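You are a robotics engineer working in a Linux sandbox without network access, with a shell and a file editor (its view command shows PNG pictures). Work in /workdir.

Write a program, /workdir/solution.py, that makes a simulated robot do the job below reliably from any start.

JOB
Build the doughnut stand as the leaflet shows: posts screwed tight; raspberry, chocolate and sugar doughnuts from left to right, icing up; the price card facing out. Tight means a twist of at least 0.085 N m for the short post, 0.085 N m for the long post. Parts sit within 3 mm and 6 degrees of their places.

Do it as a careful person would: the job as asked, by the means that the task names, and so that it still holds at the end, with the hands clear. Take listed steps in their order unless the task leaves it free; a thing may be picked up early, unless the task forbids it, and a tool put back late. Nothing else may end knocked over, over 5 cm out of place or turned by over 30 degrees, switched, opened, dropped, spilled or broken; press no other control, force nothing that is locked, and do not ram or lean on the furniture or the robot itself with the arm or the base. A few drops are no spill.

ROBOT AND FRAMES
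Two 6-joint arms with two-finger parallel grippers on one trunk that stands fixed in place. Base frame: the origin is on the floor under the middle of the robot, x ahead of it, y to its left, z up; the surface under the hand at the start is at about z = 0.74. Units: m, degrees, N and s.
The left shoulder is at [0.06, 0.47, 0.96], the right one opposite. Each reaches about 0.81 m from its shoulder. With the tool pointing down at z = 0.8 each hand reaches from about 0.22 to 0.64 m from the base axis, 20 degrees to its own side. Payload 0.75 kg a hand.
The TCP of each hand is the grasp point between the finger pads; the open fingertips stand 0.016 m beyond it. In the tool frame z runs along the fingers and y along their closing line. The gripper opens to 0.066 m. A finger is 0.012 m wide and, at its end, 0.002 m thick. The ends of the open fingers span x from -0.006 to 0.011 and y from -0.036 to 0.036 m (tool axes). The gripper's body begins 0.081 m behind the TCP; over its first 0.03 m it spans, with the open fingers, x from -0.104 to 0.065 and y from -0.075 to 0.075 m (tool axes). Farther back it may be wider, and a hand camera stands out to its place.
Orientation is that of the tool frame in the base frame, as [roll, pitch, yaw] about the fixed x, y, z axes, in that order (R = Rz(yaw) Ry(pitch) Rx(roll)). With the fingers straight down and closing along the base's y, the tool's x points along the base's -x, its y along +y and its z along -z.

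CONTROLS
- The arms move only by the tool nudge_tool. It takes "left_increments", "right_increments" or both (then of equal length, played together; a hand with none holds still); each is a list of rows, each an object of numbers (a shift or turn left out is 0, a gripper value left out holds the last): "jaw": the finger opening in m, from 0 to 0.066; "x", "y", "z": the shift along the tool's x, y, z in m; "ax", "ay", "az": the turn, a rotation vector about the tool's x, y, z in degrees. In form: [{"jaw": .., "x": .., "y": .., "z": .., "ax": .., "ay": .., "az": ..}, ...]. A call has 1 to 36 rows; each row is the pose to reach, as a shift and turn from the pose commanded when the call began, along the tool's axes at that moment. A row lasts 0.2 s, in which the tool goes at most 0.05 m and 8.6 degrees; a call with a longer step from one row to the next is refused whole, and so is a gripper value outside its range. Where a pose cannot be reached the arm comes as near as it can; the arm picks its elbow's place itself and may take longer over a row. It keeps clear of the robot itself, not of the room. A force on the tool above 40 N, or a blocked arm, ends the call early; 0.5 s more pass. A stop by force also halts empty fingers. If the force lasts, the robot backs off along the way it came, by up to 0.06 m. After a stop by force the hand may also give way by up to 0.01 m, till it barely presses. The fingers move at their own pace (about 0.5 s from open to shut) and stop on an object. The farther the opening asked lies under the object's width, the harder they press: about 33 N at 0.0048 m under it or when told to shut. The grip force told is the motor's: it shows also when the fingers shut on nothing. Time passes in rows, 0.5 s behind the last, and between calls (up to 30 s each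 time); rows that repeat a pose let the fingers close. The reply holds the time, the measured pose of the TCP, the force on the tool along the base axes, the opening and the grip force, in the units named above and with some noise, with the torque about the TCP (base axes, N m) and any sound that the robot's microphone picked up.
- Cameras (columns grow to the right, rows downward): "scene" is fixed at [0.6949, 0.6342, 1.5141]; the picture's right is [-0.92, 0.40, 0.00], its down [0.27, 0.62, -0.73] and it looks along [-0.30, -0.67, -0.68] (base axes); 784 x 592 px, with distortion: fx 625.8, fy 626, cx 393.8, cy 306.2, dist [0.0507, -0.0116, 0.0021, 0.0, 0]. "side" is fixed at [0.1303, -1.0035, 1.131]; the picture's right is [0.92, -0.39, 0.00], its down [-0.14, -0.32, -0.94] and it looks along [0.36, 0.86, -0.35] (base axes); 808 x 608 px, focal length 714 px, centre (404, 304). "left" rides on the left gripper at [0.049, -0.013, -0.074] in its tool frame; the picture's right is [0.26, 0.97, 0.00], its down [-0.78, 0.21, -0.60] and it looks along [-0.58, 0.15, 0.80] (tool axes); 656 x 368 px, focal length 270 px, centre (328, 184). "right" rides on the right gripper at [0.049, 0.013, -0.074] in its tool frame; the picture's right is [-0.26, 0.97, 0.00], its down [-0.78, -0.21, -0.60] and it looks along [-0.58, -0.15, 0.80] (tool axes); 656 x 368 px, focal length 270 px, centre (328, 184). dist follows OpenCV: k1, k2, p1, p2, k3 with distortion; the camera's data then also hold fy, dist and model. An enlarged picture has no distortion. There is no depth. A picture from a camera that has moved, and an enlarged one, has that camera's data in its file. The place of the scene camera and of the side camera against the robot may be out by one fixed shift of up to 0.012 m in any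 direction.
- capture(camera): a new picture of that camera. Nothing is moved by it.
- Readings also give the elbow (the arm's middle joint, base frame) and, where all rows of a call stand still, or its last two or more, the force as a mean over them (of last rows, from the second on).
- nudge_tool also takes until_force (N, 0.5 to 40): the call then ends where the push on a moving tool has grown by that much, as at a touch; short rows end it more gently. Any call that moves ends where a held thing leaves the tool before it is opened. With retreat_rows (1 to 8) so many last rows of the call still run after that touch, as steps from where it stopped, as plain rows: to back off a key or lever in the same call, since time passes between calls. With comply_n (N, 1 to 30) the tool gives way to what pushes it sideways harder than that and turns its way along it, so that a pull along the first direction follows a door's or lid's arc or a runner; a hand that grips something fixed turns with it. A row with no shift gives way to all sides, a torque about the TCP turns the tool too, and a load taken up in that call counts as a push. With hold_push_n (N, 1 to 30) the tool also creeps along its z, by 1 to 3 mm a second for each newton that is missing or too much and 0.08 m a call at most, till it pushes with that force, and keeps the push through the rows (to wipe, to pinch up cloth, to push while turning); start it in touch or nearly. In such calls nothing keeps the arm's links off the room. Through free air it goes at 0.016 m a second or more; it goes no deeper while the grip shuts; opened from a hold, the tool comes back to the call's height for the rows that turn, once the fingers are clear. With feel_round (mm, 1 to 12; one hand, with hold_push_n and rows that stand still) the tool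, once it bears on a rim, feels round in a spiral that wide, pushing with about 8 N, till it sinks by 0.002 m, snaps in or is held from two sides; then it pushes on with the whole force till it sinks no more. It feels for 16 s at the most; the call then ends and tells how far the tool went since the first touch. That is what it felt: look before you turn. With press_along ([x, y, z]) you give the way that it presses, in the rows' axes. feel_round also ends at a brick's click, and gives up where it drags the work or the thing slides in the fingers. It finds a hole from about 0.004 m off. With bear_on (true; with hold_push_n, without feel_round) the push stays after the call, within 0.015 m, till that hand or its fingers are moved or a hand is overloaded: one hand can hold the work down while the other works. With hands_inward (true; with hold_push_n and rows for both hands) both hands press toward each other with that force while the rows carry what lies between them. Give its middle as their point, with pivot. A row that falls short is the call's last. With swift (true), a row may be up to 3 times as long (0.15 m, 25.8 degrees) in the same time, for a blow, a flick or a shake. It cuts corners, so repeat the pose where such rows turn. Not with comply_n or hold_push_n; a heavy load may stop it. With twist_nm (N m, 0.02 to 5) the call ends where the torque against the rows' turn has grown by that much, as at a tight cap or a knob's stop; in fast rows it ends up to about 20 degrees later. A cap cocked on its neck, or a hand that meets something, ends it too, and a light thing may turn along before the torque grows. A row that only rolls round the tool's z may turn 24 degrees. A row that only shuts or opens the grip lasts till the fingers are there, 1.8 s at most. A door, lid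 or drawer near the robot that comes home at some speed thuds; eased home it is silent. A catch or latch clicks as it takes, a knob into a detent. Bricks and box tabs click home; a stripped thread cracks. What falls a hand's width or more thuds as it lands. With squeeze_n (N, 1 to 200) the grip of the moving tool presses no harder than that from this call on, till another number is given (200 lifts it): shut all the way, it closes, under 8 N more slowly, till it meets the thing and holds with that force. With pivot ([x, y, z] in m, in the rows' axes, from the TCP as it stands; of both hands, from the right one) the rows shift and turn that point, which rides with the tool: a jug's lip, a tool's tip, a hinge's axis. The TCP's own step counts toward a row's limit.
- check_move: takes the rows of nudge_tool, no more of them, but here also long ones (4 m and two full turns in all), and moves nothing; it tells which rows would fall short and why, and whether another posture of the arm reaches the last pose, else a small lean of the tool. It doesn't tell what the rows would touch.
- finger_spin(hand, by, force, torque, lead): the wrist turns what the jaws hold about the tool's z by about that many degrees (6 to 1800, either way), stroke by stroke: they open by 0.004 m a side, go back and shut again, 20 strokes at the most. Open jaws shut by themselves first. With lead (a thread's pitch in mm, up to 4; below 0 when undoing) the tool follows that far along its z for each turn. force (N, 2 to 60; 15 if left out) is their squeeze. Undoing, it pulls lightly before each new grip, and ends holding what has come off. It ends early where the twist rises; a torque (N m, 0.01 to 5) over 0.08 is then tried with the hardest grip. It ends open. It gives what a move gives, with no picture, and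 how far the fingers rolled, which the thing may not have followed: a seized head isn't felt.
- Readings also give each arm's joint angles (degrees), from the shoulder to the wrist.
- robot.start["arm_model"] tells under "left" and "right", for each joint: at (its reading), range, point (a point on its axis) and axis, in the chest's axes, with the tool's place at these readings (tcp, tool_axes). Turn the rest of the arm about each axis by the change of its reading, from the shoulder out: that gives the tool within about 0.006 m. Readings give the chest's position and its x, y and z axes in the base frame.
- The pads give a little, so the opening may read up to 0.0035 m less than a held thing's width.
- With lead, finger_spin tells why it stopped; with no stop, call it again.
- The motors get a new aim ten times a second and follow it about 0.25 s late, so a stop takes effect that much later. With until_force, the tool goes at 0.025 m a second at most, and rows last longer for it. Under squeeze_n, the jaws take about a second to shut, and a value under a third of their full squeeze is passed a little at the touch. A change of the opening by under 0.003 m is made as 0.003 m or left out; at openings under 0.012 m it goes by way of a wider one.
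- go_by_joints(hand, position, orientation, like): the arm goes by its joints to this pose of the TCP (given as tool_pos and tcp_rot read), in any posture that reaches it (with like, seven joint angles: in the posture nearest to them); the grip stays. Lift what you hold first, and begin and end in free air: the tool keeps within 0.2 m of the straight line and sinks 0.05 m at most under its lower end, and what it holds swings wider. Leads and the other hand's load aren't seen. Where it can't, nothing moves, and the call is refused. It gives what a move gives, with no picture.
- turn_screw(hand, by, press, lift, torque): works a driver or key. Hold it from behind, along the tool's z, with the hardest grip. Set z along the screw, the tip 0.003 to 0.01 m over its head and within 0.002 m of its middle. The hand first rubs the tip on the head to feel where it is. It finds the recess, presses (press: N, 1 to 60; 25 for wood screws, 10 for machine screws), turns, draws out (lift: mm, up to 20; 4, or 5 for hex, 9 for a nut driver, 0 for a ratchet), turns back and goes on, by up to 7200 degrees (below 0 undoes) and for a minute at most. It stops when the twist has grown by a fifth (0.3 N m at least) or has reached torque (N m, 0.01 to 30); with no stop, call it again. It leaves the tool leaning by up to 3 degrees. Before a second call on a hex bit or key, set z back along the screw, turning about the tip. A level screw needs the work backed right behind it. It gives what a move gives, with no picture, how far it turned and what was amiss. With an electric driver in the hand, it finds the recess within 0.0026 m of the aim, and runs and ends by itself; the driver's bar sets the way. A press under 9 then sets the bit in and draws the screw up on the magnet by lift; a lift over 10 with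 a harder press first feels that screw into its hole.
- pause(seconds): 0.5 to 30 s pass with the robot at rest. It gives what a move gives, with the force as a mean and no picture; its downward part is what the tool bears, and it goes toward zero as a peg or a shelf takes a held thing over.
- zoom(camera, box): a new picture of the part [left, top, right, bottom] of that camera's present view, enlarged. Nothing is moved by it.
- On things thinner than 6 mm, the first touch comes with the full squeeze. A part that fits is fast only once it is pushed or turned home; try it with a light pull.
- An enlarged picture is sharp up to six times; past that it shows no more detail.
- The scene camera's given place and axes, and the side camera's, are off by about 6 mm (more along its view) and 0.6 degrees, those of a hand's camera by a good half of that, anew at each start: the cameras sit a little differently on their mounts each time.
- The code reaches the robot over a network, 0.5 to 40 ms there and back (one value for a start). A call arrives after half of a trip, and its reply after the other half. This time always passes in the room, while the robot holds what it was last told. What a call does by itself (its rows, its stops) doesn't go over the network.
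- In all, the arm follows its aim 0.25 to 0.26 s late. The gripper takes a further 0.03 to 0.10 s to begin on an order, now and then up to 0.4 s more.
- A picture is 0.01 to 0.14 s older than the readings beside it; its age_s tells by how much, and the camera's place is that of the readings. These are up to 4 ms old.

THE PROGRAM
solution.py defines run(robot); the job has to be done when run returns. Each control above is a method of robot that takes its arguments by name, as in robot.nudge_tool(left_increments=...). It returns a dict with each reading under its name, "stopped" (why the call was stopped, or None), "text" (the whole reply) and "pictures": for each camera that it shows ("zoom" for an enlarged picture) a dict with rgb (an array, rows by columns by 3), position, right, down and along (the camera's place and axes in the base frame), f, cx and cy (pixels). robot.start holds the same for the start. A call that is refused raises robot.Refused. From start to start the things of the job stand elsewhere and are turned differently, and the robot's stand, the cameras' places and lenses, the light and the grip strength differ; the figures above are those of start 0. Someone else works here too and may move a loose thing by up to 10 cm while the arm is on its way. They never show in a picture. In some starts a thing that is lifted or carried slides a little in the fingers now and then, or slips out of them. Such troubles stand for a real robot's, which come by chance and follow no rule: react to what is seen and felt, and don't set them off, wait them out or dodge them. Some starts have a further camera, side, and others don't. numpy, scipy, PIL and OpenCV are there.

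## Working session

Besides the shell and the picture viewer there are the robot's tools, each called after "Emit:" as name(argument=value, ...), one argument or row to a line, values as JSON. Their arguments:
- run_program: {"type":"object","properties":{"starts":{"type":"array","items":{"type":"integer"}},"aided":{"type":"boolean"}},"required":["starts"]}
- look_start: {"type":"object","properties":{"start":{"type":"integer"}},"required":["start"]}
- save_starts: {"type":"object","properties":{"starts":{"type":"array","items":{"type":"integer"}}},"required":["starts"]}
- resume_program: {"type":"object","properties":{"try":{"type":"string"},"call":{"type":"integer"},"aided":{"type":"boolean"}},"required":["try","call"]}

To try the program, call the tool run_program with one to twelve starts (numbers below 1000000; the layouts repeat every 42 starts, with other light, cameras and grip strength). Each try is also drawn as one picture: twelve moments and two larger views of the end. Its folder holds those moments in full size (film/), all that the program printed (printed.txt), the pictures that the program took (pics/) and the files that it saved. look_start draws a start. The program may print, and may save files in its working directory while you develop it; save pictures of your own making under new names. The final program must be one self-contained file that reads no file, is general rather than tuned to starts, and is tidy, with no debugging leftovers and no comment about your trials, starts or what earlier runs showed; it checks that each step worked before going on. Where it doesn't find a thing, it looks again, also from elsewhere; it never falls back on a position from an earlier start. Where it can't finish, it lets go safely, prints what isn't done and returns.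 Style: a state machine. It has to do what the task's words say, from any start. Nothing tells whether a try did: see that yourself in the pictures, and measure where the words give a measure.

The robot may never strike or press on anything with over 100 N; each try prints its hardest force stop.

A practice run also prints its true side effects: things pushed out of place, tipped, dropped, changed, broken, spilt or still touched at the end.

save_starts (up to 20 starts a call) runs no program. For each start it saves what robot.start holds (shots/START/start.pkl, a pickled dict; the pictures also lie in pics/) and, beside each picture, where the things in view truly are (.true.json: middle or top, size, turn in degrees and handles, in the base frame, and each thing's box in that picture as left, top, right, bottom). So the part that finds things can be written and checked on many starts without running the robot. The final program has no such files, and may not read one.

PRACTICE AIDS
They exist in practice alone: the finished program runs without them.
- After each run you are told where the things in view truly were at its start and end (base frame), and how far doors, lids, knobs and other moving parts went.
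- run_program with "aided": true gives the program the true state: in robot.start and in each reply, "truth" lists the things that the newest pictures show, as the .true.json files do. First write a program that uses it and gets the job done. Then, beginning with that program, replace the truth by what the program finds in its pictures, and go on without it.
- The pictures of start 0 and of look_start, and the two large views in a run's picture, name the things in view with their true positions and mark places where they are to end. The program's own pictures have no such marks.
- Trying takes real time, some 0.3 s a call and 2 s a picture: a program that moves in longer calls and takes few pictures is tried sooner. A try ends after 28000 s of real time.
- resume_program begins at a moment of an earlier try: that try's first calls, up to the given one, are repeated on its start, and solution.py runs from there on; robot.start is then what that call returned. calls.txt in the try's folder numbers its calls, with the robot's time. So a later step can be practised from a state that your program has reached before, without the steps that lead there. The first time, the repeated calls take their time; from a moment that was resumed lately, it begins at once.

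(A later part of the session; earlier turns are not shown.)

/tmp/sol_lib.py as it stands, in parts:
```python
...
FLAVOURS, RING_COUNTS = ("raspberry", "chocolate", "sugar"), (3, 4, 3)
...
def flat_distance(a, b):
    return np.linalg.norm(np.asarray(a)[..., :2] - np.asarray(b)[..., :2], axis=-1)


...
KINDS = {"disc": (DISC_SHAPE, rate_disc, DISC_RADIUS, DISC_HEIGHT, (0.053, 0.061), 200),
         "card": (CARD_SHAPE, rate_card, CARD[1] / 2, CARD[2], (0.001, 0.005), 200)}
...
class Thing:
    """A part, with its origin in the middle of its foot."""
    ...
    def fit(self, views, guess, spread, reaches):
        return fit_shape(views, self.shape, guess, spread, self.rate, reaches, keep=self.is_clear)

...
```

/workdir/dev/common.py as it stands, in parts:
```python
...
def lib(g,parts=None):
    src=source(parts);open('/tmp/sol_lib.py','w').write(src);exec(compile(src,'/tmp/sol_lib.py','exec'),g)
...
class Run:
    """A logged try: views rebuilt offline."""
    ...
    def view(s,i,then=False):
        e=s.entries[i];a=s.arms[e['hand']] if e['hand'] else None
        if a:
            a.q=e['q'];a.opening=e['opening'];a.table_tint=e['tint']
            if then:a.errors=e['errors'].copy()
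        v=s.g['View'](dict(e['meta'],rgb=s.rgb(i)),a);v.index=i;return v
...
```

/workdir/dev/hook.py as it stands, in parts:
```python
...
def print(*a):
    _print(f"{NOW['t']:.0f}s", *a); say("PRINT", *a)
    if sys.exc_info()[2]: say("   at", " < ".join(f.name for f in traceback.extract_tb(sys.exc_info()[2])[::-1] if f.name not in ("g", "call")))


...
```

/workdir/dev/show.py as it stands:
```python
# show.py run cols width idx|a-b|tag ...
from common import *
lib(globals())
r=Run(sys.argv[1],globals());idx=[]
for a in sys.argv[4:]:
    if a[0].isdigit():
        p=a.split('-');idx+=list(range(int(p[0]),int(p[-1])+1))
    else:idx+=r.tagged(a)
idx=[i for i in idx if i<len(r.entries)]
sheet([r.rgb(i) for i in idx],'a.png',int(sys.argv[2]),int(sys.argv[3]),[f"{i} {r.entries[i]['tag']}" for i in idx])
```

```bash
cd /workdir; cat src/10_head.py src/40_view.py src/45_atlas.py src/58_things.py src/60_bench.py
```

```text
"""Builds the doughnut stand of the leaflet."""
from enum import Enum, auto

import cv2
import numpy as np
from scipy import ndimage
from scipy.optimize import least_squares
from scipy.spatial.transform import Rotation

# ---------------------------------------------------------------- the parts (m)
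TABLE = 0.740
TRAY = TABLE + 0.006
SLAB = np.array([0.270, 0.130, 0.025])
MARBLE = TABLE + 0.028
# Places on the stand: origin in the middle of the marble's top, -y towards the customer.
STUDS = np.array([[-0.085, 0.022, 0.0], [0.0, 0.022, 0.0], [0.085, 0.022, 0.0]])
STUD_HEIGHT = 0.017
SLOT = np.array([0.0, -0.048, 0.0])
BRASS = np.array([0.074, 0.012, 0.011])
DISC_RADIUS, DISC_HEIGHT = 0.029, 0.009
RING_RADIUS, RING_HEIGHT = 0.029, 0.021
POST_RADIUS, FERRULE = 0.007, 0.011
POST_LENGTHS = {"short post": 0.085, "long post": 0.106}
CARD = np.array([0.060, 0.003, 0.046])
RACK, RACK_HOLES, RACK_FLOOR = np.array([0.180, 0.060, 0.030]), (-0.06, 0.0, 0.06), 0.008
HOLDER, HOLDER_FLOOR = np.array([0.076, 0.052, 0.012]), 0.012
LEAFLET, LEAFLET_LEAN = np.array([0.43, 0.30]), 0.25
# What goes on each stud, from left to right as the customer sees it.
POSTS = ("short post", "long post", "short post")
FLAVOURS, RING_COUNTS = ("raspberry", "chocolate", "sugar"), (3, 4, 3)
PART_COUNTS = {"disc": 3, "short post": 2, "long post": 1, "card": 1, **dict(zip(FLAVOURS, RING_COUNTS))}
UP = np.array([0.0, 0.0, 1.0])


class Setback(Exception):
    """A step did not work out; the state machine looks again and repeats it."""


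# ---------------------------------------------------------------- pictures
TABLE_TINT = np.array([-0.16, -0.08])   # log(red / green) and log(blue / green) of the table in white light


def picture_pose(picture):
    u, _, v = np.linalg.svd(np.array([picture["right"], picture["down"], picture["along"]], float).T)
    return pose(picture["position"], u @ v)


def ramp(values, zero, one):
    return np.clip((values - zero) / (one - zero), 0.0, 1.0)


class View:
    """A picture of a hand's camera, with that camera's pose and colour ratings for each pixel."""

    def __init__(self, picture, arm):
        self.rgb = np.asarray(picture["rgb"])
        self.focal = picture["f"]
        self.centre = np.array([picture["cx"], picture["cy"]]) - 0.5
        self.arm, self.q, self.opening = arm, arm.q.copy(), arm.opening
        self.smooth = cv2.GaussianBlur(self.rgb.astype(np.float32), (0, 0), 0.8)
        self.open = self.beside_fingers()
        self.red, self.blue, self.light = self.balance()

    @property
    def pose(self):
        return self.arm.tool_at(self.q) @ self.arm.mount()

    def project(self, points, camera=None):
        local = apply(inverse(self.pose if camera is None else camera), points)
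        return local[..., :2] / np.maximum(local[..., 2:], 1e-3) * self.focal + self.centre

    def sample(self, image, pixels):
        pixels = np.clip(pixels, -1e4, 1e4).astype(np.float32)
        return cv2.remap(image, pixels[..., 0], pixels[..., 1], cv2.INTER_LINEAR)

    def merit(self):
        """How well each pixel shows the table: near, steep and unhidden counts most."""
        rows, columns = np.indices(self.open.shape, np.float32)
        across, down = (columns - self.centre[0]) / self.focal, (rows - self.centre[1]) / self.focal
        x, y, z, height = self.pose[2]
        steep = np.maximum(-(x * across + y * down + z) / np.sqrt(across ** 2 + down ** 2 + 1), 0.01)
        return (self.open * ramp(steep, 0.35, 0.9) / ((height - TABLE) / steep + 0.1) ** 2).astype(np.float32)

    def beside_fingers(self):
        mask = np.ones(self.rgb.shape[:2], np.uint8)
        for side in (-1, 1):
            for near, far in zip(FINGER, FINGER[1:]):
                corners = finger_section(near, side, self.opening) + finger_section(far, side, self.opening)
                pixels = self.project(corners, self.arm.mount())
                cv2.fillConvexPoly(mask, cv2.convexHull(np.clip(pixels, -2e4, 2e4).astype(np.int32)), 0)
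        margin = int(self.focal * (0.015 if self.arm.errors.any() else 0.06))
        return cv2.erode(mask, np.ones((2 * margin + 1,) * 2, np.uint8)).astype(np.float32)

    def balance(self):
        """The pixels' red and blue tint and their lightness, without the colour cast that the table shows."""
        logs = np.log(self.smooth + 4.0)
        tint = np.stack([logs[..., 0] - logs[..., 1], logs[..., 2] - logs[..., 1]], -1)
        greenish = ((tint.sum(-1) < -0.13) & (np.abs(tint[..., 0] - tint[..., 1] + 0.05) < 0.33) & (tint[..., 0] < 0.04)
                    & (self.smooth[..., 1] > 60) & (self.open > 0))
        known = self.arm.table_tint
        if greenish.mean() > (0.25 if known is not None else 0.02):
            known = np.r_[np.median(tint[greenish], axis=0), np.median(self.smooth[..., 1][greenish])]
        elif known is None:
            known = np.r_[TABLE_TINT, 130.0]
        self.arm.table_tint = known
        red, blue = np.moveaxis((tint - known[:2] + TABLE_TINT).astype(np.float32), -1, 0)
        return red, blue, self.smooth[..., 1] / np.float32(known[2])

    # ---- ratings from 0 to 1 for each pixel
    @property
    def warmth(self):
        return self.red - self.blue

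    @property
    def table(self):
        warmth = self.warmth
        return (ramp(self.red + self.blue, -0.09, -0.15) * ramp(warmth, 0.14, 0.08) * ramp(warmth, -0.38, -0.30)
                * ramp(self.light, 0.25, 0.35))

    @property
    def tray(self):
        return ramp(self.warmth, -0.33, -0.43) * ramp(self.light, 0.15, 0.25)

    @property
    def ground(self):
        return np.maximum(self.table, self.tray)

    @property
    def white(self):
        return ramp(np.abs(self.red + self.blue), 0.14, 0.09) * ramp(np.abs(self.warmth), 0.2, 0.13) * ramp(self.light, 0.6, 0.8)

    @property
    def warm(self):
        return ramp(self.warmth, 0.10, 0.18) * ramp(self.red, -0.04, 0.01)

    @property
    def brass(self):
        return ramp(self.blue, -0.65, -0.85) * ramp(self.red + 0.4 * self.blue, 0.05, -0.05)

    @property
    def dark(self):
        return ramp(self.light, 0.72, 0.55) * (1 - self.ground) * ramp(self.warmth, 0.25, 0.15)

    @property
    def crimson(self):
        return ramp(self.red, 0.5, 0.8) * ramp(self.blue, -0.15, 0.0) * ramp(self.red + np.log(self.light + 0.01), -0.4, -0.1)


def outline(view, camera, shape, count):
    """Points on the outline of a convex shape, their pixels and the outward normals there."""
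    pixels = view.project(shape, camera)
    hull = cv2.convexHull(pixels.astype(np.float32), returnPoints=False)[:, 0]
    after = np.roll(hull, -1)
    edges = pixels[after] - pixels[hull]
    lengths = np.linalg.norm(edges, axis=1) + 1e-9
    ends = np.cumsum(lengths)
    stations = (np.arange(count) + 0.5) / count * ends[-1]
    index = np.searchsorted(ends, stations)
    part = (1 - (ends[index] - stations) / lengths[index])[:, None]
    points = shape[hull[index]] * (1 - part) + shape[after[index]] * part
    normals = edges[index][:, ::-1] * (1, -1) / lengths[index, None]
    placed = view.project(points, camera)
    outward = np.sign(np.sum(normals * (placed - pixels[hull].mean(0)), axis=1))
    return points, placed, normals * outward[:, None]


def find_edges(view, pixels, normals, reach, inside, outside):
    """Seeks along each normal the step from inside to outside; gives its pixel and whether it is there."""
    band = int(np.clip(view.focal / 45, 6, 14))
    steps = np.arange(-reach - band - 2, reach + band + 2.1, 0.5)
    lines = pixels[:, None] + steps[None, :, None] * normals[:, None]
    within = ndimage.uniform_filter1d(view.sample(inside, lines), band, axis=1)
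    without = ndimage.uniform_filter1d(view.sample(outside, lines), band, axis=1)
    shift = band // 2 + 2
    score = np.roll(within, shift, axis=1) * np.roll(without, -shift, axis=1)
    slope = np.linalg.norm(np.gradient(view.sample(view.smooth, lines), axis=1), axis=2)
    slope *= view.sample(view.open, lines) > 0.99
    rating = ramp(score, 0.3, 0.7) * slope * (np.abs(steps) <= reach) * (1 - 0.3 * np.abs(steps) / reach)
    best = np.clip(rating.argmax(1), 1, len(steps) - 2)
    each = np.arange(len(pixels))
    before, peak, after = (slope[each, best + k] for k in (-1, 0, 1))
    fine = np.clip(0.5 * (before - after) / np.minimum(before - 2 * peak + after, -1e-3), -1, 1)
    return pixels + (steps[best] + 0.5 * fine)[:, None] * normals, rating[each, best] > 1.0


def fit_shape(views, shape, guess, spread, rate, reaches, frame=None, count=120, keep=None):
    """Fits a convex shape's pose to its outlines in the views.

    spread: how far the pose may leave the guess, along and about its own axes (m, degrees).
    rate: gives a view's ratings of the inside and the outside. reaches: search widths (m), wide to narrow.
    frame: gives a view's camera pose in the frame of the fit; the base frame if left out.
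    Returns the pose and the share of the outline in view that agrees with it.
    """
    spread, state, support = np.asarray(spread, float), np.zeros(6), 0.0
    cameras = [view.pose if frame is None else frame(view) for view in views]
    ratings = [rate(view) for view in views]
    for reach in reaches:
        placed, found, in_view = guess @ from_twist(state * spread), [], 0
        for view, camera, (inside, outside) in zip(views, cameras, ratings):
            points, pixels, normals = outline(view, inverse(placed) @ camera, shape, count)
            pixel_size = np.linalg.norm(apply(placed, points.mean(0)) - camera[:3, 3]) / view.focal
            hits, good = find_edges(view, pixels, normals, np.clip(reach / pixel_size, 2, 150), inside, outside)
            wanted = view.sample(view.open, pixels[None])[0] > 0.99
            if keep is not None:
                wanted &= keep(points)
            good &= wanted
            in_view += wanted.sum()
            found.append((view, camera, points[good], hits[good], normals[good] * pixel_size))
        if sum(len(entry[2]) for entry in found) < 10:
            return guess, 0.0
        noise = max(reach / 6, 0.0003)

        def misses(x):
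            moved = guess @ from_twist(x * spread)
            return np.concatenate([np.sum((view.project(apply(moved, points), camera) - hits) * scale, axis=1)
                                   for view, camera, points, hits, scale in found])

        def residuals(x):
            scaled = misses(x) / noise
            return np.r_[np.sign(scaled) * np.sqrt(np.log1p(scaled ** 2)), x]

        state = least_squares(residuals, state, method="lm", diff_step=None, max_nfev=120).x
        support = np.sum(np.abs(misses(state)) < max(reach / 2, 0.0008)) / max(in_view, count / 3)
    return guess @ from_twist(state * spread), support


# ---------------------------------------------------------------- the table seen from above
CELL = 0.004
MAP_X, MAP_Y = np.arange(0.12, 0.96, CELL), np.arange(-0.80, 0.80, CELL)
MAP = np.stack(np.meshgrid(MAP_X, MAP_Y, indexing="ij"), -1)


class Atlas:
    """Views laid over one another on a map of the table."""

    def __init__(self, views):
        self.views, self.merits = views, [view.merit() for view in views]

    def merge(self, images, height):
        """The sum of an image for each view, as they fall on the map at this height."""
        total = np.zeros(MAP.shape[:2], np.float32)
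        cells = np.array([[0, CELL, MAP_X[0]], [CELL, 0, MAP_Y[0]], [0, 0, height], [0, 0, 1]])
        for view, merit, image in zip(self.views, self.merits, images):
            lens = np.array([[view.focal, 0, view.centre[0]], [0, view.focal, view.centre[1]], [0, 0, 1]])
            total += cv2.warpPerspective(image * merit, lens @ inverse(view.pose)[:3] @ cells, total.shape[::-1],
                                         flags=cv2.INTER_LINEAR | cv2.WARP_INVERSE_MAP)
        return total

    def coverage(self, height):
        return self.merge([1.0] * len(self.views), height)

    def layer(self, rating, height):
        """The mean of one of the views' ratings, for things at this height."""
        return self.merge((getattr(view, rating) for view in self.views), height) / (self.coverage(height) + 1e-3)

    def nearest(self, place, count):
        """The views that see this place best."""
        merits = [view.sample(merit, view.project(np.reshape(place, (1, 1, 3)))).sum()
                  for view, merit in zip(self.views, self.merits)]
        return [self.views[k] for k in np.argsort(merits)[::-1][:count]]

    def seen_through(self, point):
        """How many views show the bare table or tray behind this point."""
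        return sum(view.sample(view.ground * view.open, view.project(point[None])[None])[0, 0] for view in self.views)


def kernel_grid(half):
    axis = np.arange(-round(half / CELL), round(half / CELL) + 1) * CELL
    return np.stack(np.meshgrid(axis, axis, indexing="ij"), -1)


def box_kernel(size, yaw, half=0.17, offset=(0.0, 0.0)):
    local = kernel_grid(half) @ rot_z(yaw)[:2, :2] - offset
    return np.all(np.abs(local) <= np.asarray(size)[:2] / 2, axis=-1).astype(np.float32)


def border_kernel(size, yaw, half=0.17):
    return box_kernel(size[:2] + 0.05, yaw, half) - box_kernel(size[:2] + 0.016, yaw, half)


def ring_kernel(inner, outer):
    radius = np.linalg.norm(kernel_grid(outer + CELL), axis=-1)
    return (ramp(radius, inner - CELL / 2, inner + CELL / 2) * ramp(radius, outer + CELL / 2, outer - CELL / 2)).astype(np.float32)


def correlate(layer, kernel):
    return cv2.filter2D(layer.astype(np.float32), -1, kernel / kernel.sum(), borderType=cv2.BORDER_CONSTANT)


def peak_of(score):
    index = np.unravel_index(score.argmax(), score.shape)
    return MAP[index], score[index]


def at_place(layer, places):
    cells = np.rint((np.asarray(places)[..., :2] - MAP[0, 0]) / CELL).astype(int)
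    return layer[np.clip(cells[..., 0], 0, len(MAP_X) - 1), np.clip(cells[..., 1], 0, len(MAP_Y) - 1)]


def spot_slab(atlas):
    """Rough pose of the white slab with its brass slot, and a score of the match."""
    white = np.maximum(atlas.layer("white", MARBLE), atlas.layer("brass", MARBLE))
    ground, brass = atlas.layer("ground", MARBLE), atlas.layer("brass", MARBLE + BRASS[2])
    best = (None, 0.0)
    for yaw in range(0, 180, 5):
        shape = (correlate(white - 2 * ground, box_kernel(SLAB, yaw))
                 + 0.5 * correlate(ground - white, border_kernel(SLAB, yaw)))
        for turn in (yaw, yaw - 180):
            slot = correlate(brass, box_kernel(BRASS[:2] + 0.016, turn, 0.09, SLOT[:2]))
            place, score = peak_of(shape * ramp(slot, 0.02, 0.15) + 0.3 * slot)
            if score > best[1]:
                best = (pose(np.r_[place, MARBLE], rot_z(turn)), score)
    return best


def spot_block(atlas, size, inside, allowed):
    """Pose on the table of a block of this size whose top has the given rating, and a score of the match."""
    ground, best = atlas.layer("ground", TABLE + size[2]), (None, 0.0)
    for yaw in range(-180, 0, 4):
< truncated lines 320-389 >
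...hape(length):
    """The wooden part of a post, above its brass ferrule."""
    dome = [(POST_RADIUS * np.cos(a), length + POST_RADIUS * (np.sin(a) - 1)) for a in np.radians([0, 20, 40, 60, 80])]
    return lathe([(POST_RADIUS, FERRULE)] + dome, 32)


def rate_disc(view):
    return 1 - np.maximum(view.ground, ramp(view.light, 0.8, 1.1)), 1 - view.dark


def rate_ring(view):
    backdrop = np.maximum(view.ground, view.white)
    return 1 - view.ground, np.maximum(backdrop, view.dark)


def rate_post(view):
    return view.warm * (1 - view.brass) * ramp(view.light, 0.25, 0.4), np.ones_like(view.warm)


def rate_card(view):
    body = ramp(view.light, 0.95, 0.75) * (1 - view.ground) * ramp(view.warmth, 0.25, 0.15)
    width = int(view.focal / 40) | 1
    return cv2.morphologyEx(body, cv2.MORPH_CLOSE, np.ones((width, width), np.uint8)), 1 - body


def rate_rack(view):
    return view.warm, view.ground


DISC_SHAPE = lathe([(DISC_RADIUS, 0.0), (DISC_RADIUS, DISC_HEIGHT - 0.0008), (DISC_RADIUS - 0.0008, DISC_HEIGHT)])
# A doughnut's coating makes its outline sit a little high.
RING_SHAPE = lathe([(0.019 + 0.0095 * np.cos(a), 0.0015 + RING_HEIGHT / 2 * (1 + np.sin(a)))
                    for a in np.radians(np.arange(-90, 91, 15))])
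CARD_SHAPE = block(np.r_[-CARD[:2] / 2, 0.0], np.r_[CARD[:2] / 2, CARD[2]])
RACK_SHAPE = block(np.r_[-RACK[:2] / 2, 0.002], np.r_[RACK[:2] / 2, RACK[2]])
# For each kind of part: its shape, its rating, its radius and height, its width in the grip, the squeeze it takes.
KINDS = {"disc": (DISC_SHAPE, rate_disc, DISC_RADIUS, DISC_HEIGHT, (0.053, 0.061), 200),
         "card": (CARD_SHAPE, rate_card, CARD[1] / 2, CARD[2], (0.001, 0.005), 200)}
KINDS.update({name: (RING_SHAPE, rate_ring, RING_RADIUS, RING_HEIGHT, (0.044, 0.060), 3.0) for name in FLAVOURS})
KINDS.update({name: (post_shape(length), rate_post, POST_RADIUS, length, (0.011, 0.016), 200)
              for name, length in POST_LENGTHS.items()})
PAD = 0.008 * UP    # where the pads hold a post or the card, in the tool frame


class Thing:
    """A part, with its origin in the middle of its foot."""

    def __init__(self, kind, frame):
        self.kind, self.pose = kind, frame
        self.moves = self.setbacks = 0
        self.shape, self.rate, self.radius, self.height, self.grip_range, self.squeeze = KINDS[kind]

    @property
    def place(self):
        return self.pose[:3, 3]

    @property
    def is_round(self):
        return self.kind == "disc" or self.kind in FLAVOURS

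    @property
    def open_jaw(self):
        return WIDE_OPEN if self.is_round else 0.036

    @property
    def release_jaw(self):
        return WIDE_OPEN if self.is_round else 2 * self.radius + 0.012

    def obstacle(self):
        half = (CARD[0] / 2 if self.kind == "card" else 0.0, 0.0)
        return prism(self.place, self.place[2] + self.height, half, self.radius, heading(self.pose[:3, 0]))

    def grip_pose(self, rotation):
        """The tool pose with this rotation at which the pads lie on the part."""
        if self.is_round:
            depth, gap = (0.004, 0.002) if self.kind == "disc" else (0.007, 0.003)
            tilt = np.radians(lean(rotation[:, 2]))
            pad, height = FINGERTIP - depth * UP, gap + depth * np.cos(tilt) + 0.0055 * np.sin(tilt)
        else:
            pad, height = PAD, self.height - (0.008 if self.kind == "card" else 0.012)
        return pose(apply(self.pose, height * UP) - rotation @ pad, rotation)

    def in_grip(self, tool):
        """The part's pose in the tool frame once the pads have centred it and set it square."""
        held = inverse(tool) @ self.pose
        axis, across = held[:3, 2] * (1, 0, 1) / np.hypot(held[0, 2], held[2, 2]), np.array([0.0, np.sign(held[1, 1]), 0.0])
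        height = (PAD - held[:3, 3]) @ axis
        return pose(apply(held, height * UP) * (1, 0, 1) - height * axis, np.column_stack([np.cross(across, axis), across, axis]))

    def hull_points(self):
        """A few points all over the part, in its own frame."""
        if self.kind == "card":
            return block(CARD_SHAPE.min(0), CARD_SHAPE.max(0), 0.02)
        return lathe([(self.radius, z) for z in np.linspace(0, self.height, int(self.height / 0.02) + 2)], 10)

    def is_clear(self, points):
        """Which points have an outline to go by: a disc's wall mirrors the ground, and holders hide a part's foot."""
        return points[:, 2] > (-1.0 if self.kind in FLAVOURS else {"disc": 0.007, "card": 0.014}.get(self.kind, 0.03))

    def fit(self, views, guess, spread, reaches):
        return fit_shape(views, self.shape, guess, spread, self.rate, reaches, keep=self.is_clear)

    def fit_held(self, view, held):
        """The part's pose in the tool frame and its support; between the pads it can only slide and swing."""
        shape, swings, keep = apply(held, self.shape) - PAD, (0,), None
        if self.kind in FLAVOURS:
            middle = shape.mean(0)
            shape = middle + (shape - middle) * (1.025, (view.opening + 0.0025) / (2 * RING_RADIUS), 1.0)
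            spread = (0.0015, 0.0002, 0.0002, 0.03, 0.1, 0.01)
        elif self.kind == "disc":
            spread, keep = (0.003, 0.001, 0.0005, 0.3, 0.6, 0.01), lambda points: self.is_clear(apply(inverse(held), points + PAD))
        else:
            spread, swings = (0.002, 0.0005, 0.001, 1.0, 4.0, 1.0), (0, 6, -6, 12, -12, 18, -18, 26, -26, 34, -34)
        best, best_support = held, 0.0
        for swing in swings:
            found, support = fit_shape([view], shape, pose(PAD, rot_y(swing)), spread, self.rate, (0.006, 0.002, 0.001),
                                       frame=lambda _: view.arm.mount(), keep=keep)
            if support > best_support + 0.03:
                best, best_support = found @ pose(-PAD) @ held, support
            if best_support > 0.9:
                break
        return best, best_support


def top_ring(view, foot, counts):
    """Seen from straight above a stack with this foot: how many doughnuts it has, and the top one, if there is one."""
    fits = [fit_shape([view], RING_SHAPE, shifted(foot, RING_HEIGHT * (count - 1) * UP), (0.004, 0.004, 0.02, 0.01, 0.01, 0.01),
                      rate_ring, (0.007, 0.003)) for count in counts]
    found, support = max(fits, key=lambda fit: fit[1])
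    icing = view.project(apply(found, lathe([(radius, 0.019) for radius in (0.014, 0.018, 0.022)], 36)))[None]
    light, crimson, warm = (view.sample(rating, icing).mean() for rating in (view.light, view.crimson, view.warm))
    if warm < 0.6:
        return 0, None
    if support < 0.55:
        raise Setback("the doughnut on the post does not show clearly")
    return max(1, round((found[2, 3] - foot[2, 3]) / RING_HEIGHT) + 1), Thing(flavour_of(light, crimson), found)


def card_slide(view, held):
    """How far the held card has slid along its length, by the near end of its top edge; its faces only mirror."""
    end, steps = np.sign(held[0, 0]), np.arange(-0.009, 0.009, 0.0001)
    lines = [[(end * (CARD[0] / 2 + step), y, CARD[2]) for step in steps] for y in (-0.0006, 0.0, 0.0006)]
    light = view.sample(view.light, view.project(apply(held, lines), view.arm.mount())).mean(0)
    rise = ndimage.gaussian_filter1d(np.log(light + 0.15), 4, order=1)
    peaks = (rise >= ndimage.maximum_filter1d(rise, 15)) & (rise > 0.4 * rise.max())
    return end * steps[np.argmax(peaks)]


# ---------------------------------------------------------------- what is known of the table
SURVEY_SPOTS = ((0.33, 0.55), (0.50, 0.58), (0.66, 0.52), (0.68, 0.28), (0.50, 0.32), (0.33, 0.28),
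                (0.33, 0.02), (0.50, 0.04), (0.66, 0.02))
BLANKET = prism((0.5, 0.0), 0.875, (2.0, 2.0))              # covers all that stands on the table, but the leaflet
FAR_SIDE = prism((1.11, 0.0), 1.05, (0.5, 1.0), slope=0.3)  # covers the leaflet, wherever it stands


def box_on_table(frame, size):
    return prism(frame[:3, 3], TABLE + size[2], size[:2] / 2, yaw=heading(frame[:3, 0]))


def footprint_gap(places, obstacle):
    """The level distance from places to an obstacle's foot."""
    points = np.concatenate([places[..., :2], np.full(places.shape[:-1] + (1,), TABLE - 1.0)], -1)
    return clearance(points[..., None, :], [np.r_[obstacle[:8], 0.0]])


class Bench:
    """The table with all that is on it, and how far the stand is built."""

    def __init__(self, arms):
        self.stand, self.things = Stand(arms), []
        self.rack = self.holder = self.leaflet = self.tray = self.margins = None
        self.racked = None                          # the kind of post in each of the rack's holes
        self.card_in_holder = True
        self.built = [[], [], []]                   # the kinds of the parts on each stud, from the bottom up
        self.turns = [0.0, 0.0, 0.0]                # how far each post has been turned
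        self.twists = [0.0, 0.0, 0.0]               # the twist that each post was felt to withstand
        self.card_in_slot = False
        self.unchecked = None                       # the stud whose stack has changed since it was last seen

    def stack_top(self, stud):
        """The height at which the next doughnut comes to lie on this stud."""
        return MARBLE + DISC_HEIGHT + RING_HEIGHT * sum(kind in FLAVOURS for kind in self.built[stud])

    def fixtures(self):
        behind = apply(self.leaflet, (0.1, 0.0, 0.0))
        leaflet = prism(behind, TABLE + LEAFLET[1], (0.1, LEAFLET[0] / 2), yaw=heading(self.leaflet[:3, 0]),
                        slope=LEAFLET_LEAN)
        return [leaflet, box_on_table(self.rack, RACK), box_on_table(self.holder, HOLDER + 0.008 * UP), self.tray]

    def stand_obstacles(self):
        yaw = heading(self.stand.pose[:3, 0])
        parts = [prism(self.stand.pose[:3, 3], MARBLE, SLAB[:2] / 2, yaw=yaw),
                 prism(self.stand.place(SLOT), MARBLE + (CARD[2] if self.card_in_slot else BRASS[2]),
                       BRASS[:2] / 2, yaw=yaw)]
        for stud, kinds in enumerate(self.built):
            place = self.stand.place(STUDS[stud])
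            height = DISC_HEIGHT + POST_LENGTHS[POSTS[stud]] + 0.002 if len(kinds) > 1 else STUD_HEIGHT
            parts.append(prism(place, MARBLE + height, radius=POST_RADIUS if len(kinds) > 1 else 0.003))
            if kinds:
                parts.append(prism(place, self.stack_top(stud), radius=RING_RADIUS))
        return parts

    def obstacles(self, but=(), under=None):
        """All that stands on the table, but the given things and what lies under the given place."""
        if self.holder is None:
            return TRUNK + [BLANKET, FAR_SIDE]
        parts = TRUNK + self.fixtures() + self.stand_obstacles() + [thing.obstacle() for thing in self.things if thing not in but]
        return [part for part in parts if under is None or part[2] > under[2] + 0.002 or footprint_gap(under, part) > -0.002]

    def floor_at(self, place):
        """The height of what a round part rests on here; half way at the tray's edge."""
        if footprint_gap(np.asarray(place), self.stand_obstacles()[0]) < 0:
            return MARBLE
        return TABLE + (TRAY - TABLE) * ramp(footprint_gap(np.asarray(place), self.tray), 0.024, -0.004)

    def is_flat_at(self, place):
        """Whether a round part lies level here, and not on the edge of the tray or against the base."""
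        return not any(-0.008 < footprint_gap(place, edge) < 0.028 for edge in (self.tray, self.stand_obstacles()[0]))

    def loose(self, kind):
        """The surest sightings of a kind, no more of them than are still wanted."""
        wanted = PART_COUNTS[kind] - sum(kinds.count(kind) for kinds in self.built)
        return [thing for thing in self.things if thing.kind == kind][:wanted]

    def rings_wanted(self, stud):
        return RING_COUNTS[stud] - self.built[stud].count(FLAVOURS[stud])

    def take(self, thing):
        """Notes that a part has left its place."""
        self.things.remove(thing)
        if thing.kind == "card":
            self.card_in_holder = False
        for hole, x in enumerate(RACK_HOLES):
            if flat_distance(apply(self.rack, (x, 0.0, 0.0)), thing.place) < 0.02:
                self.racked[hole] = None

    def read(self, atlas):
        """Finds the fixtures and the loose parts anew."""
        if self.tray is None:
            self.leaflet, self.margins = spot_leaflet(atlas), table_margins(atlas)
        self.tray = spot_tray(atlas)
        slab = self.stand_obstacles()[0]
        allowed = (self.margins > 0) & (footprint_gap(MAP, slab) > 0.01) & (apply(inverse(self.leaflet), np.dstack(
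            [MAP, np.zeros(MAP.shape[:2])]))[..., 0] < 0.2)
        self.read_rack(atlas, allowed)
        allowed &= footprint_gap(MAP, box_on_table(self.rack, RACK)) > 0.012
        sightings = spot_round_things(atlas, allowed)
        self.read_holder(atlas, allowed, sightings)
        holder = box_on_table(self.holder, HOLDER)
        self.things = [thing for thing in self.things if thing.kind in POSTS and thing.moves]
        self.things += [Thing(kind, pose(np.r_[place, self.floor_at(place)])) for kind, place, _ in sightings
                        if footprint_gap(place, holder) > 0.012]
        self.things += [Thing(kind, self.rack @ pose((x, 0.0, RACK_FLOOR)))
                        for kind, x in zip(self.racked, RACK_HOLES) if kind]
        if self.card_in_holder:
            self.things.append(Thing("card", self.holder @ pose((0.0, 0.0, HOLDER_FLOOR))))

    def read_rack(self, atlas, allowed):
        guess, score = spot_block(atlas, RACK, atlas.layer("warm", TABLE + RACK[2]), allowed)
        if score < 0.55:
            raise Setback("the rack of posts is not in sight")
        if self.rack is not None and guess[:3, 0] @ self.rack[:3, 0] < 0:
            guess = guess @ pose(rotation=rot_z(180))
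        self.rack = fit_shape(atlas.nearest(guess[:3, 3], 6), RACK_SHAPE, guess, (0.01, 0.01, 0.0002, 0.01, 0.01, 4),
                              rate_rack, (0.012, 0.005, 0.003))[0]
        if self.racked is None:
            above = RACK_FLOOR + np.mean(list(POST_LENGTHS.values()))
            tallest = np.argmin([atlas.seen_through(apply(self.rack, (x, 0.0, above))) for x in RACK_HOLES])
            self.racked = ["long post" if hole == tallest else "short post" for hole in range(3)]

    def read_holder(self, atlas, allowed, sightings):
        likely = allowed * (1.0 if self.holder is None else flat_distance(MAP, self.holder[:3, 3]) < 0.13)
        for _, place, score in sightings:
            likely = likely * (1 - 0.5 * ramp(score, 0.8, 0.9) * (flat_distance(MAP, place) < 0.04))
        height = TABLE + HOLDER[2]
        wood = np.maximum(atlas.layer("warm", height), 0.8 * (1 - atlas.layer("ground", height)))
        holder, score = spot_block(atlas, HOLDER, wood, likely)
        if score > 0.55:
            self.holder = holder
        elif self.holder is None:
            raise Setback("the card's holder is not in sight")
```

```bash
cd /workdir; grep -v "veins\|   fit\|held \|== call\|press\|picked\|find_base\|roll" runs/037_start19/trace.txt | cut -c1-170 | tail -70
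```

```text
1355s c888 v168 pick left chocolate [280. -52. 740.] tilt 10 az -70
1374s c893 v170 PRINT Setback in DOUGHNUTS: a chocolate is not where it was
1374s c893 v170    at measure < pick < fetch < doughnuts < work
1379s c896 v170 survey
1434s c935 v189 bench {'disc': 0, 'card': 1, 'raspberry': 0, 'chocolate': 4, 'sugar': 3, 'short post': 0, 'long post': 0} [None, None, None] base [435.5 113. ] 79
1434s c935 v189 pick left chocolate [276. -52. 740.] tilt 10 az -70
1453s c940 v191 PRINT Setback in DOUGHNUTS: a chocolate is not where it was
1453s c940 v191    at measure < pick < fetch < doughnuts < work
1458s c943 v191 survey
1513s c982 v210 bench {'disc': 0, 'card': 1, 'raspberry': 0, 'chocolate': 4, 'sugar': 3, 'short post': 0, 'long post': 0} [None, None, None] base [435.7 113.4] 79
1513s c982 v210 pick left chocolate [280. -52. 740.] tilt 10 az -70
1530s c985 v211 PRINT Setback in DOUGHNUTS: a chocolate is not where it was
1530s c985 v211    at measure < pick < fetch < doughnuts < work
1535s c988 v211 survey
1590s c1027 v230 bench {'disc': 0, 'card': 1, 'raspberry': 0, 'chocolate': 4, 'sugar': 3, 'short post': 0, 'long post': 0} [None, None, None] base [435.4 113.3] 79
1590s c1027 v230 pick left chocolate [280. -56. 740.] tilt 10 az -70
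1609s c1032 v232 PRINT Setback in DOUGHNUTS: a chocolate is not where it was
1609s c1032 v232    at measure < pick < fetch < doughnuts < work
1614s c1035 v232 survey
1669s c1074 v251 bench {'disc': 0, 'card': 1, 'raspberry': 0, 'chocolate': 4, 'sugar': 3, 'short post': 0, 'long post': 0} [None, None, None] base [435.6 113.3] 79
1669s c1074 v251 pick left chocolate [276. -52. 740.] tilt 10 az -70
1695s c1084 v254 thread_ring 1
1715s c1099 v256    stack 1 1 chocolate [-0.5  0.8] true [-1.2  0.1]
1715s c1099 v256 ferry
1728s c1102 v257 pick right chocolate [ 312. -380.  746.] tilt 0 az 20
1739s c1111 v260 set_down [280. -48. 740.]
1748s c1117 v260 pick left chocolate [280.  -48.9 740. ] tilt 0 az -70
1773s c1129 v263 thread_ring 1
1792s c1143 v265    stack 1 2 chocolate [-0.6  0.9] true [-0.2  1.1]
1792s c1143 v265 ferry
1804s c1146 v266 pick right chocolate [ 472. -280.  746.] tilt 0 az 60
1816s c1156 v269 set_down [280. -48. 740.]
1826s c1162 v269 pick left chocolate [280.3 -48.1 740. ] tilt 0 az -70
1850s c1174 v272 thread_ring 1
1868s c1188 v274    stack 1 3 chocolate [-0.5  0.2] true [-0.2  0.1]
1868s c1188 v274 ferry
1879s c1191 v275 pick right chocolate [ 488. -448.  746.] tilt 0 az -0
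1884s c1195 v277 PRINT Setback in DOUGHNUTS: a chocolate is not where it was
1884s c1195 v277    at measure < pick < ferry < fetch < doughnuts < work
1889s c1198 v277 survey
1945s c1238 v296 bench {'disc': 0, 'card': 1, 'raspberry': 0, 'chocolate': 1, 'sugar': 3, 'short post': 0, 'long post': 0} [None, None, None] base [435.7 113.4] 79
1945s c1238 v296 ferry
1949s c1240 v297 pick right chocolate [ 488. -452.  746.] tilt 0 az -0
1962s c1249 v300 set_down [280. -48. 740.]
1972s c1255 v300 pick left chocolate [279.9 -47.3 740. ] tilt 0 az -70
1994s c1265 v303 thread_ring 1
2007s c1274 v305    stack 1 4 chocolate [-0.8  1.8] true [-2.2  1.1]
2016s c1279 v306    retaken True left tilt 0 0.0507
2024s c1285 v307    stack 1 4 chocolate [0.2 1.5] true [-0.2  0.1]
2024s c1285 v307 ferry
2036s c1288 v308 pick right sugar [ 484. -352.  746.] tilt 0 az 10
2048s c1297 v311 set_down [280. -48. 740.]
2058s c1303 v311 pick left sugar [279.3 -49.2 740. ] tilt 10 az -70
2081s c1313 v314 thread_ring 2
2096s c1322 v316    stack 2 1 sugar [-0.   0.3] true [-0.  -0.3]
2096s c1322 v316 ferry
2108s c1325 v317 pick right sugar [ 404. -456.  746.] tilt 0 az -0
2119s c1334 v320 set_down [280. -48. 740.]
2129s c1340 v320 pick left sugar [279.1 -47.6 740. ] tilt 0 az -70
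2154s c1353 v323 thread_ring 2
2171s c1365 v325    stack 2 2 sugar [-0.   0.8] true [-0.  -0.3]
2171s c1365 v325 ferry
2182s c1368 v326 pick right sugar [ 604. -440.  746.] tilt 0 az -0
2197s c1380 v329 set_down [280. -48. 740.]
2207s c1386 v329 pick left sugar [280.4 -48.2 740. ] tilt 0 az -70
2230s c1397 v332 thread_ring 2
2250s c1413 v334    stack 2 3 sugar [ 0.3 -0.7] true [ 1.  -0.3]
2250s c1413 v334 pick left card [308. 232. 752.] tilt 0 az -96
2268s c1427 v339 insert_card
2302s c1456 v342    play 1.2
```

```bash
cd /workdir; grep -n "1355s c888" -A 12 runs/037_start19/trace.txt | cut -c1-200; grep -n "1879s c1191" -A 12 runs/037_start19/trace.txt | cut -c1-200; cat dev/t46.py; cat dev/common.py; sed -n 105,161p src/45_atlas.py
```

```text
238:1355s c888 v168    veins 46 [ 0.6 -0.6 -0.7  0.1]
239:1355s c888 v168 bench {'disc': 0, 'card': 1, 'raspberry': 0, 'chocolate': 4, 'sugar': 3, 'short post': 0, 'long post': 0} [None, None, None] base [436.7 111.1] 80
240:1355s c888 v168 == call 888 DOUGHNUTS
241:1355s c888 v168 pick left chocolate [280. -52. 740.] tilt 10 az -70
242-1373s c891 v169    fit chocolate  [-1.3 -3.4  0.1 -0.  -0.   0. ] s0.45
243-1374s c893 v170    fit chocolate  [ 0.5  1.   0.1 -0.  -0.  -0. ] s0.38
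244-1374s c893 v170 PRINT Setback in DOUGHNUTS: a chocolate is not where it was
245-1374s c893 v170    at measure < pick < fetch < doughnuts < work
246-1379s c896 v170 survey
247-1431s c933 v188 find_base
248-1434s c935 v189    veins 49 [ 0.6 -0.6 -1.   0.2]
249-1434s c935 v189 bench {'disc': 0, 'card': 1, 'raspberry': 0, 'chocolate': 4, 'sugar': 3, 'short post': 0, 'long post': 0} [None, None, None] base [435.5 113. ] 79
250-1434s c935 v189 == call 935 DOUGHNUTS
251-1434s c935 v189 pick left chocolate [276. -52. 740.] tilt 10 az -70
252-1451s c938 v190    fit chocolate  [ 2.8 -3.5  0.1 -0.  -0.   0. ] s0.52
253-1453s c940 v191    fit chocolate  [ 0.2  1.   0.1 -0.  -0.  -0. ] s0.38
335:1879s c1191 v275 pick right chocolate [ 488. -448.  746.] tilt 0 az -0
336-1883s c1193 v276    fit chocolate  [ 2.3 -1.4  0.1  0.  -0.  -0. ] s0.47
337-1884s c1195 v277    fit chocolate  [ 0.7  0.3  0.1 -0.  -0.  -0. ] s0.39
338-1884s c1195 v277 PRINT Setback in DOUGHNUTS: a chocolate is not where it was
339-1884s c1195 v277    at measure < pick < ferry < fetch < doughnuts < work
340-1889s c1198 v277 survey
341-1941s c1236 v295 find_base
342-1945s c1238 v296    veins 25 [ 0.5 -0.6 -1.1  0.2]
343-1945s c1238 v296 bench {'disc': 0, 'card': 1, 'raspberry': 0, 'chocolate': 1, 'sugar': 3, 'short post': 0, 'long post': 0} [None, None, None] base [435.7 113.4] 79
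344-1945s c1238 v296 == call 1238 DOUGHNUTS
345-1945s c1238 v296 ferry
346-1949s c1240 v297 pick right chocolate [ 488. -452.  746.] tilt 0 az -0
347-1953s c1242 v298    fit chocolate  [ 1.3  1.7  0.1  0.  -0.  -0. ] s0.53
from common import *
lib(globals())
ims=[];lab=[]
for name,i in (('035_start14',45),('035_start17',45),('035_start24',45),('035_start25',50)):
    r=Run(name,globals());v=r.view(i)
    n=[n for n in r.notes if n.get('what')=='fit' and n['views'][-1]==i][0]
    im=v.rgb.copy();S=3
    p=v.project(apply(n['found'],DISC_SHAPE));c=p.mean(0).astype(int)
    x0,y0=max(c[0]-110,0),max(c[1]-80,0)
    im=cv2.resize(im[y0:y0+160,x0:x0+220],None,fx=S,fy=S,interpolation=cv2.INTER_CUBIC)
    for q in p[::2]:cv2.circle(im,tuple(np.rint((q-(x0,y0)+.5)*S-.5).astype(int)),1,(255,0,0),-1)
    t=Thing('disc',n['guess'])
    for sp in ((.01,.01,.0001,.01,.01,.01),(.01,.01,.0005,1,1,.01),(.01,.01,.003,.01,.01,.01),(.01,.01,.005,3,3,.01)):
        f,s=t.fit([v],n['guess'],sp,(0.012,0.005,0.002,0.0015));print(name,sp,to_twist(inverse(n['guess'])@f)*[1e3,1e3,1e3,1,1,1],round(s,2))
    ims.append(im);lab.append(name)
sheet(ims,'a.png',2,600,lab)
import glob,pickle,sys,json,os
import numpy as np
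np.set_printoptions(precision=2,suppress=True,linewidth=200)
def source(parts=None):
    return ''.join(open(f).read() for f in sorted(glob.glob('/workdir/src/*.py')) if parts is None or int(os.path.basename(f)[:2])<=parts)
def lib(g,parts=None):
    src=source(parts);open('/tmp/sol_lib.py','w').write(src);exec(compile(src,'/tmp/sol_lib.py','exec'),g)
class Stub:
    class Refused(Exception):pass
    def __init__(s,n):s.start=pickle.load(open(f'/workdir/shots/{n}/start.pkl','rb'))
TRUTH=pickle.load(open('/workdir/dev/truth.pkl','rb'))

import cv2
class Run:
    """A logged try: views rebuilt offline."""
    def __init__(s,path,g,own_errors=True):
        s.path=path if '/' in path else f'/workdir/runs/{path}' if os.path.isdir(f'/workdir/runs/{path}') else sorted(glob.glob(f'/workdir/runs/{path}*'))[-1]
        s.log=pickle.load(open(s.path+'/log.pkl','rb'));s.n=int(s.path.split('start')[-1]);s.g=g
        s.robot=Stub(s.n%42 if s.n%42<32 else 0)
        s.entries=[e for e in s.log if e['kind']=='view'];s.notes=[e for e in s.log if e['kind']=='note'];s.calls=[e for e in s.log if e['kind']=='call']
        s.arms={h:g['Arm'](s.robot,h) for h in('left','right')}
        for h,a in s.arms.items():
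            es=[e for e in s.entries if e['hand']==h]
            if es:a.errors=es[-1]['errors'].copy()
    def rgb(s,i):return cv2.imdecode(np.frombuffer(s.entries[i]['png'],np.uint8),1)[...,::-1].copy()
    def view(s,i,then=False):
        e=s.entries[i];a=s.arms[e['hand']] if e['hand'] else None
        if a:
            a.q=e['q'];a.opening=e['opening'];a.table_tint=e['tint']
            if then:a.errors=e['errors'].copy()
        v=s.g['View'](dict(e['meta'],rgb=s.rgb(i)),a);v.index=i;return v
    def tagged(s,tag):return [e['index'] for e in s.entries if e['tag']==tag]
def sheet(ims,out,cols=3,w=520,labels=None):
    res=[]
    for k,im in enumerate(ims):
        im=np.asarray(im)
        if im.ndim==2:im=np.dstack([np.clip(im*255 if im.dtype!=np.uint8 else im,0,255).astype(np.uint8)]*3)
        im=cv2.resize(im[...,::-1].copy(),(w,int(im.shape[0]*w/im.shape[1])),interpolation=cv2.INTER_AREA if im.shape[1]>w else cv2.INTER_CUBIC)
        cv2.putText(im,str(labels[k] if labels else k),(4,14),0,0.5,(0,255,255),1);res.append(im)
    rows=[]
    for i in range(0,len(res),cols):
        r=res[i:i+cols];h=max(x.shape[0] for x in r)
        rows.append(np.hstack([np.pad(x,((0,h-x.shape[0]),(0,0),(0,0))) for x in r]+[np.zeros((h,w,3),np.uint8)]*(cols-len(r))))
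    cv2.imwrite('/workdir/out/'+out,np.vstack(rows))
    size, best = np.array([0.09, LEAFLET[0] - 0.01]), (None, -1.0)
    for yaw in range(-21, 22, 3):
        behind = correlate(paper, box_kernel(size, yaw, 0.26, (size[0] / 2, 0.0)))
        ahead = correlate(table, box_kernel((0.016, size[1]), yaw, 0.26, (-0.008, 0.0)))
        beside = sum(correlate(table, box_kernel((0.02, 0.02), yaw, 0.26, (0.01, side * (size[1] / 2 + 0.012))))
                     for side in (-1, 1))
        place, score = peak_of(behind ** 2 * (ahead + 0.2 * beside) * (np.abs(MAP[..., 1]) < 0.4) * (MAP[..., 0] < 0.84))
        if score > best[1]:
            best = (pose(np.r_[place, TABLE], rot_z(yaw)), score)
    return best[0]


def largest_patch(layer):
    """The places of the largest connected part of a layer."""
    labels, count = ndimage.label(layer > 0.5)
    return MAP[labels == 1 + np.argmax(np.bincount(labels.ravel())[1:])] if count else MAP[:0, 0]


def spot_tray(atlas):
    places = largest_patch(atlas.layer("tray", TRAY))
    if len(places) < 200:
        raise Setback("the tray is not in sight")
    centre, size, yaw = cv2.minAreaRect(places.astype(np.float32))
    return prism(centre, (TABLE + TRAY) / 2, np.array(size) / 2 + CELL / 2, yaw=yaw)


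def table_margins(atlas):
    """For each cell of the map, how far it lies inside the table's edges."""
    places = largest_patch(ndimage.grey_closing(atlas.layer("ground", TABLE), 3))
    cells = np.rint((places - MAP[0, 0]) / CELL).astype(np.int32)[:, ::-1]
    top = cv2.fillConvexPoly(np.zeros(MAP.shape[:2], np.uint8), cv2.convexHull(cells), 1)
    return CELL * (ndimage.distance_transform_edt(top) - ndimage.distance_transform_edt(1 - top))


def spot_round_things(atlas, allowed, floor=TRAY - 0.002, backdrop="ground"):
    """Discs and doughnuts on a floor of the given rating, as (kind, place, score)."""
    middle, low = floor + 0.015, floor + 0.006
    body, beside = ring_kernel(0.013, 0.025), ring_kernel(0.033, 0.041)
    bare = atlas.layer(backdrop, middle)
    light, crimson, warm = (correlate(atlas.layer(rating, middle + 0.004), body)
                            for rating in ("light", "crimson", "warm"))
    rings = correlate(1 - bare, body) ** 2 * (0.3 + 0.7 * correlate(bare, beside)) * ramp(warm + crimson, 0.3, 0.5)
    discs = (correlate(atlas.layer("dark", low), ring_kernel(0.005, 0.025))
             * (0.3 + 0.7 * correlate(atlas.layer(backdrop, low), beside)))
    score, found = np.maximum(rings, discs) * allowed * (atlas.coverage(middle) > 0.5), []
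    while score.max() > 0.5:
        place, peak = peak_of(score)
        kind = "disc" if at_place(discs - rings, place) > 0 else flavour_of(at_place(light, place), at_place(crimson, place))
        found.append((kind, place, peak))
        score[flat_distance(MAP, place) < 0.045] = 0.0
    return found


def flavour_of(light, crimson):
    return "raspberry" if crimson > 0.08 else "sugar" if light > 0.95 else "chocolate"
```

```bash
cd /workdir/dev; python3 show.py 037_start19 2 650 169-170 190-191 276-277 2>&1 | tail -3
```

```text
(no output)
```

View /workdir/out/a.png

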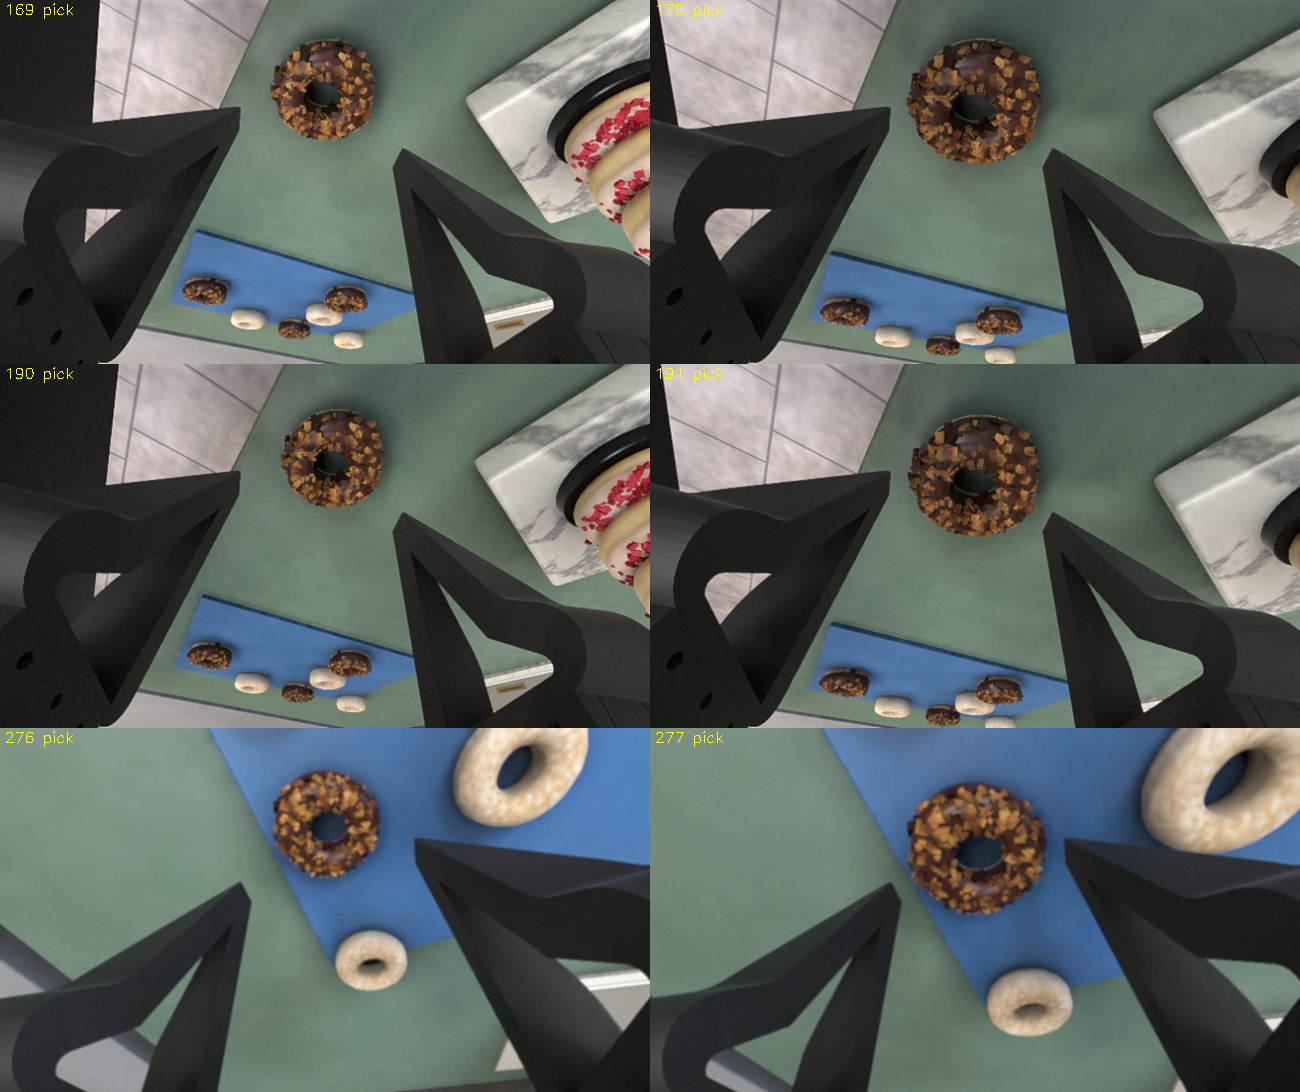

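```bash
cd /workdir/dev; cat > t55.py <<'E'
from common import *
lib(globals())
import collections
out=collections.defaultdict(list)
for name in ('037_start19','037_start1','037_start27','037_start2'):
    r=Run(name,globals())
    for n in r.notes:
        if n.get('what')=='fit' and n.get('kind',n.get('thing')) is None: print(n.keys());raise SystemExit
        if n.get('what')=='fit':
            k=[n[x] for x in n if isinstance(n[x],str) and n[x] in KINDS]
            if k and k[0] in FLAVOURS:
                v=[r.view(i) for i in n['views']]
                t=Thing(k[0],n['guess']);sp=(.01,.01,.0001,.01,.01,.01)
                f1,s1=t.fit(v,n['guess'],sp,(0.012,0.005,0.002,0.0015))
                f2,s2=t.fit(v,n['guess'],sp,(0.012,0.005,0.003))
                out[k[0]].append((s1,s2,1e3*flat_distance(f1[:3,3],f2[:3,3])))
for k,a in out.items():
    a=np.array(a);print(k,len(a),'min',a.min(0),'med',np.median(a,0),'max',a.max(0))
E
python3 t55.py; grep -n "def .*fit\|note(" hook.py | head -20
```

```text
raspberry 58 min [0. 0. 0.] med [0.53 0.8  0.01] max [0.88 1.   0.21]
chocolate 117 min [0. 0. 0.] med [0.48 0.71 0.06] max [0.79 0.96 1.4 ]
sugar 98 min [0. 0. 0.] med [0.75 0.94 0.03] max [1.   1.   0.42]
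30:def note(**kw): LOG.append(dict(kind="note", view=nviews() - 1, **kw))
62:def _fit(r, t, views, guess, spread, reaches, **k):
64:    note(what="fit", thing=t.kind, views=[v.index for v in views], guess=guess, found=r[0], support=r[1], held=bool(k.get("frame")), tag=TAG[0], spread=spread, reaches=reaches)
66:    if TAG[0] != "calibrate": say("   veins", r[1], mm(inverse(guess) @ r[0])[[0, 1, 2, 5]]); note(what="veins", guess=guess, found=r[0], n=r[1])
69:    note(what="bench", views=[v.index for v in atlas.views], **state_of(b))
76:    note(what="fit", thing=t.kind, views=[view.index], guess=held, found=r[0], support=r[1], held=True, tag=TAG[0])
127:    note(what="bench", views=[], **state_of(b))
131:wrap_call(Job, "next_step", after=lambda r, j: (note(what="snap", state=r.name, **snapshot(j)), say("== call", NOW["n"] + NOW.get("base", 0), r.name)))
144:    finally: note(what="end", **state_of(job.bench))
```

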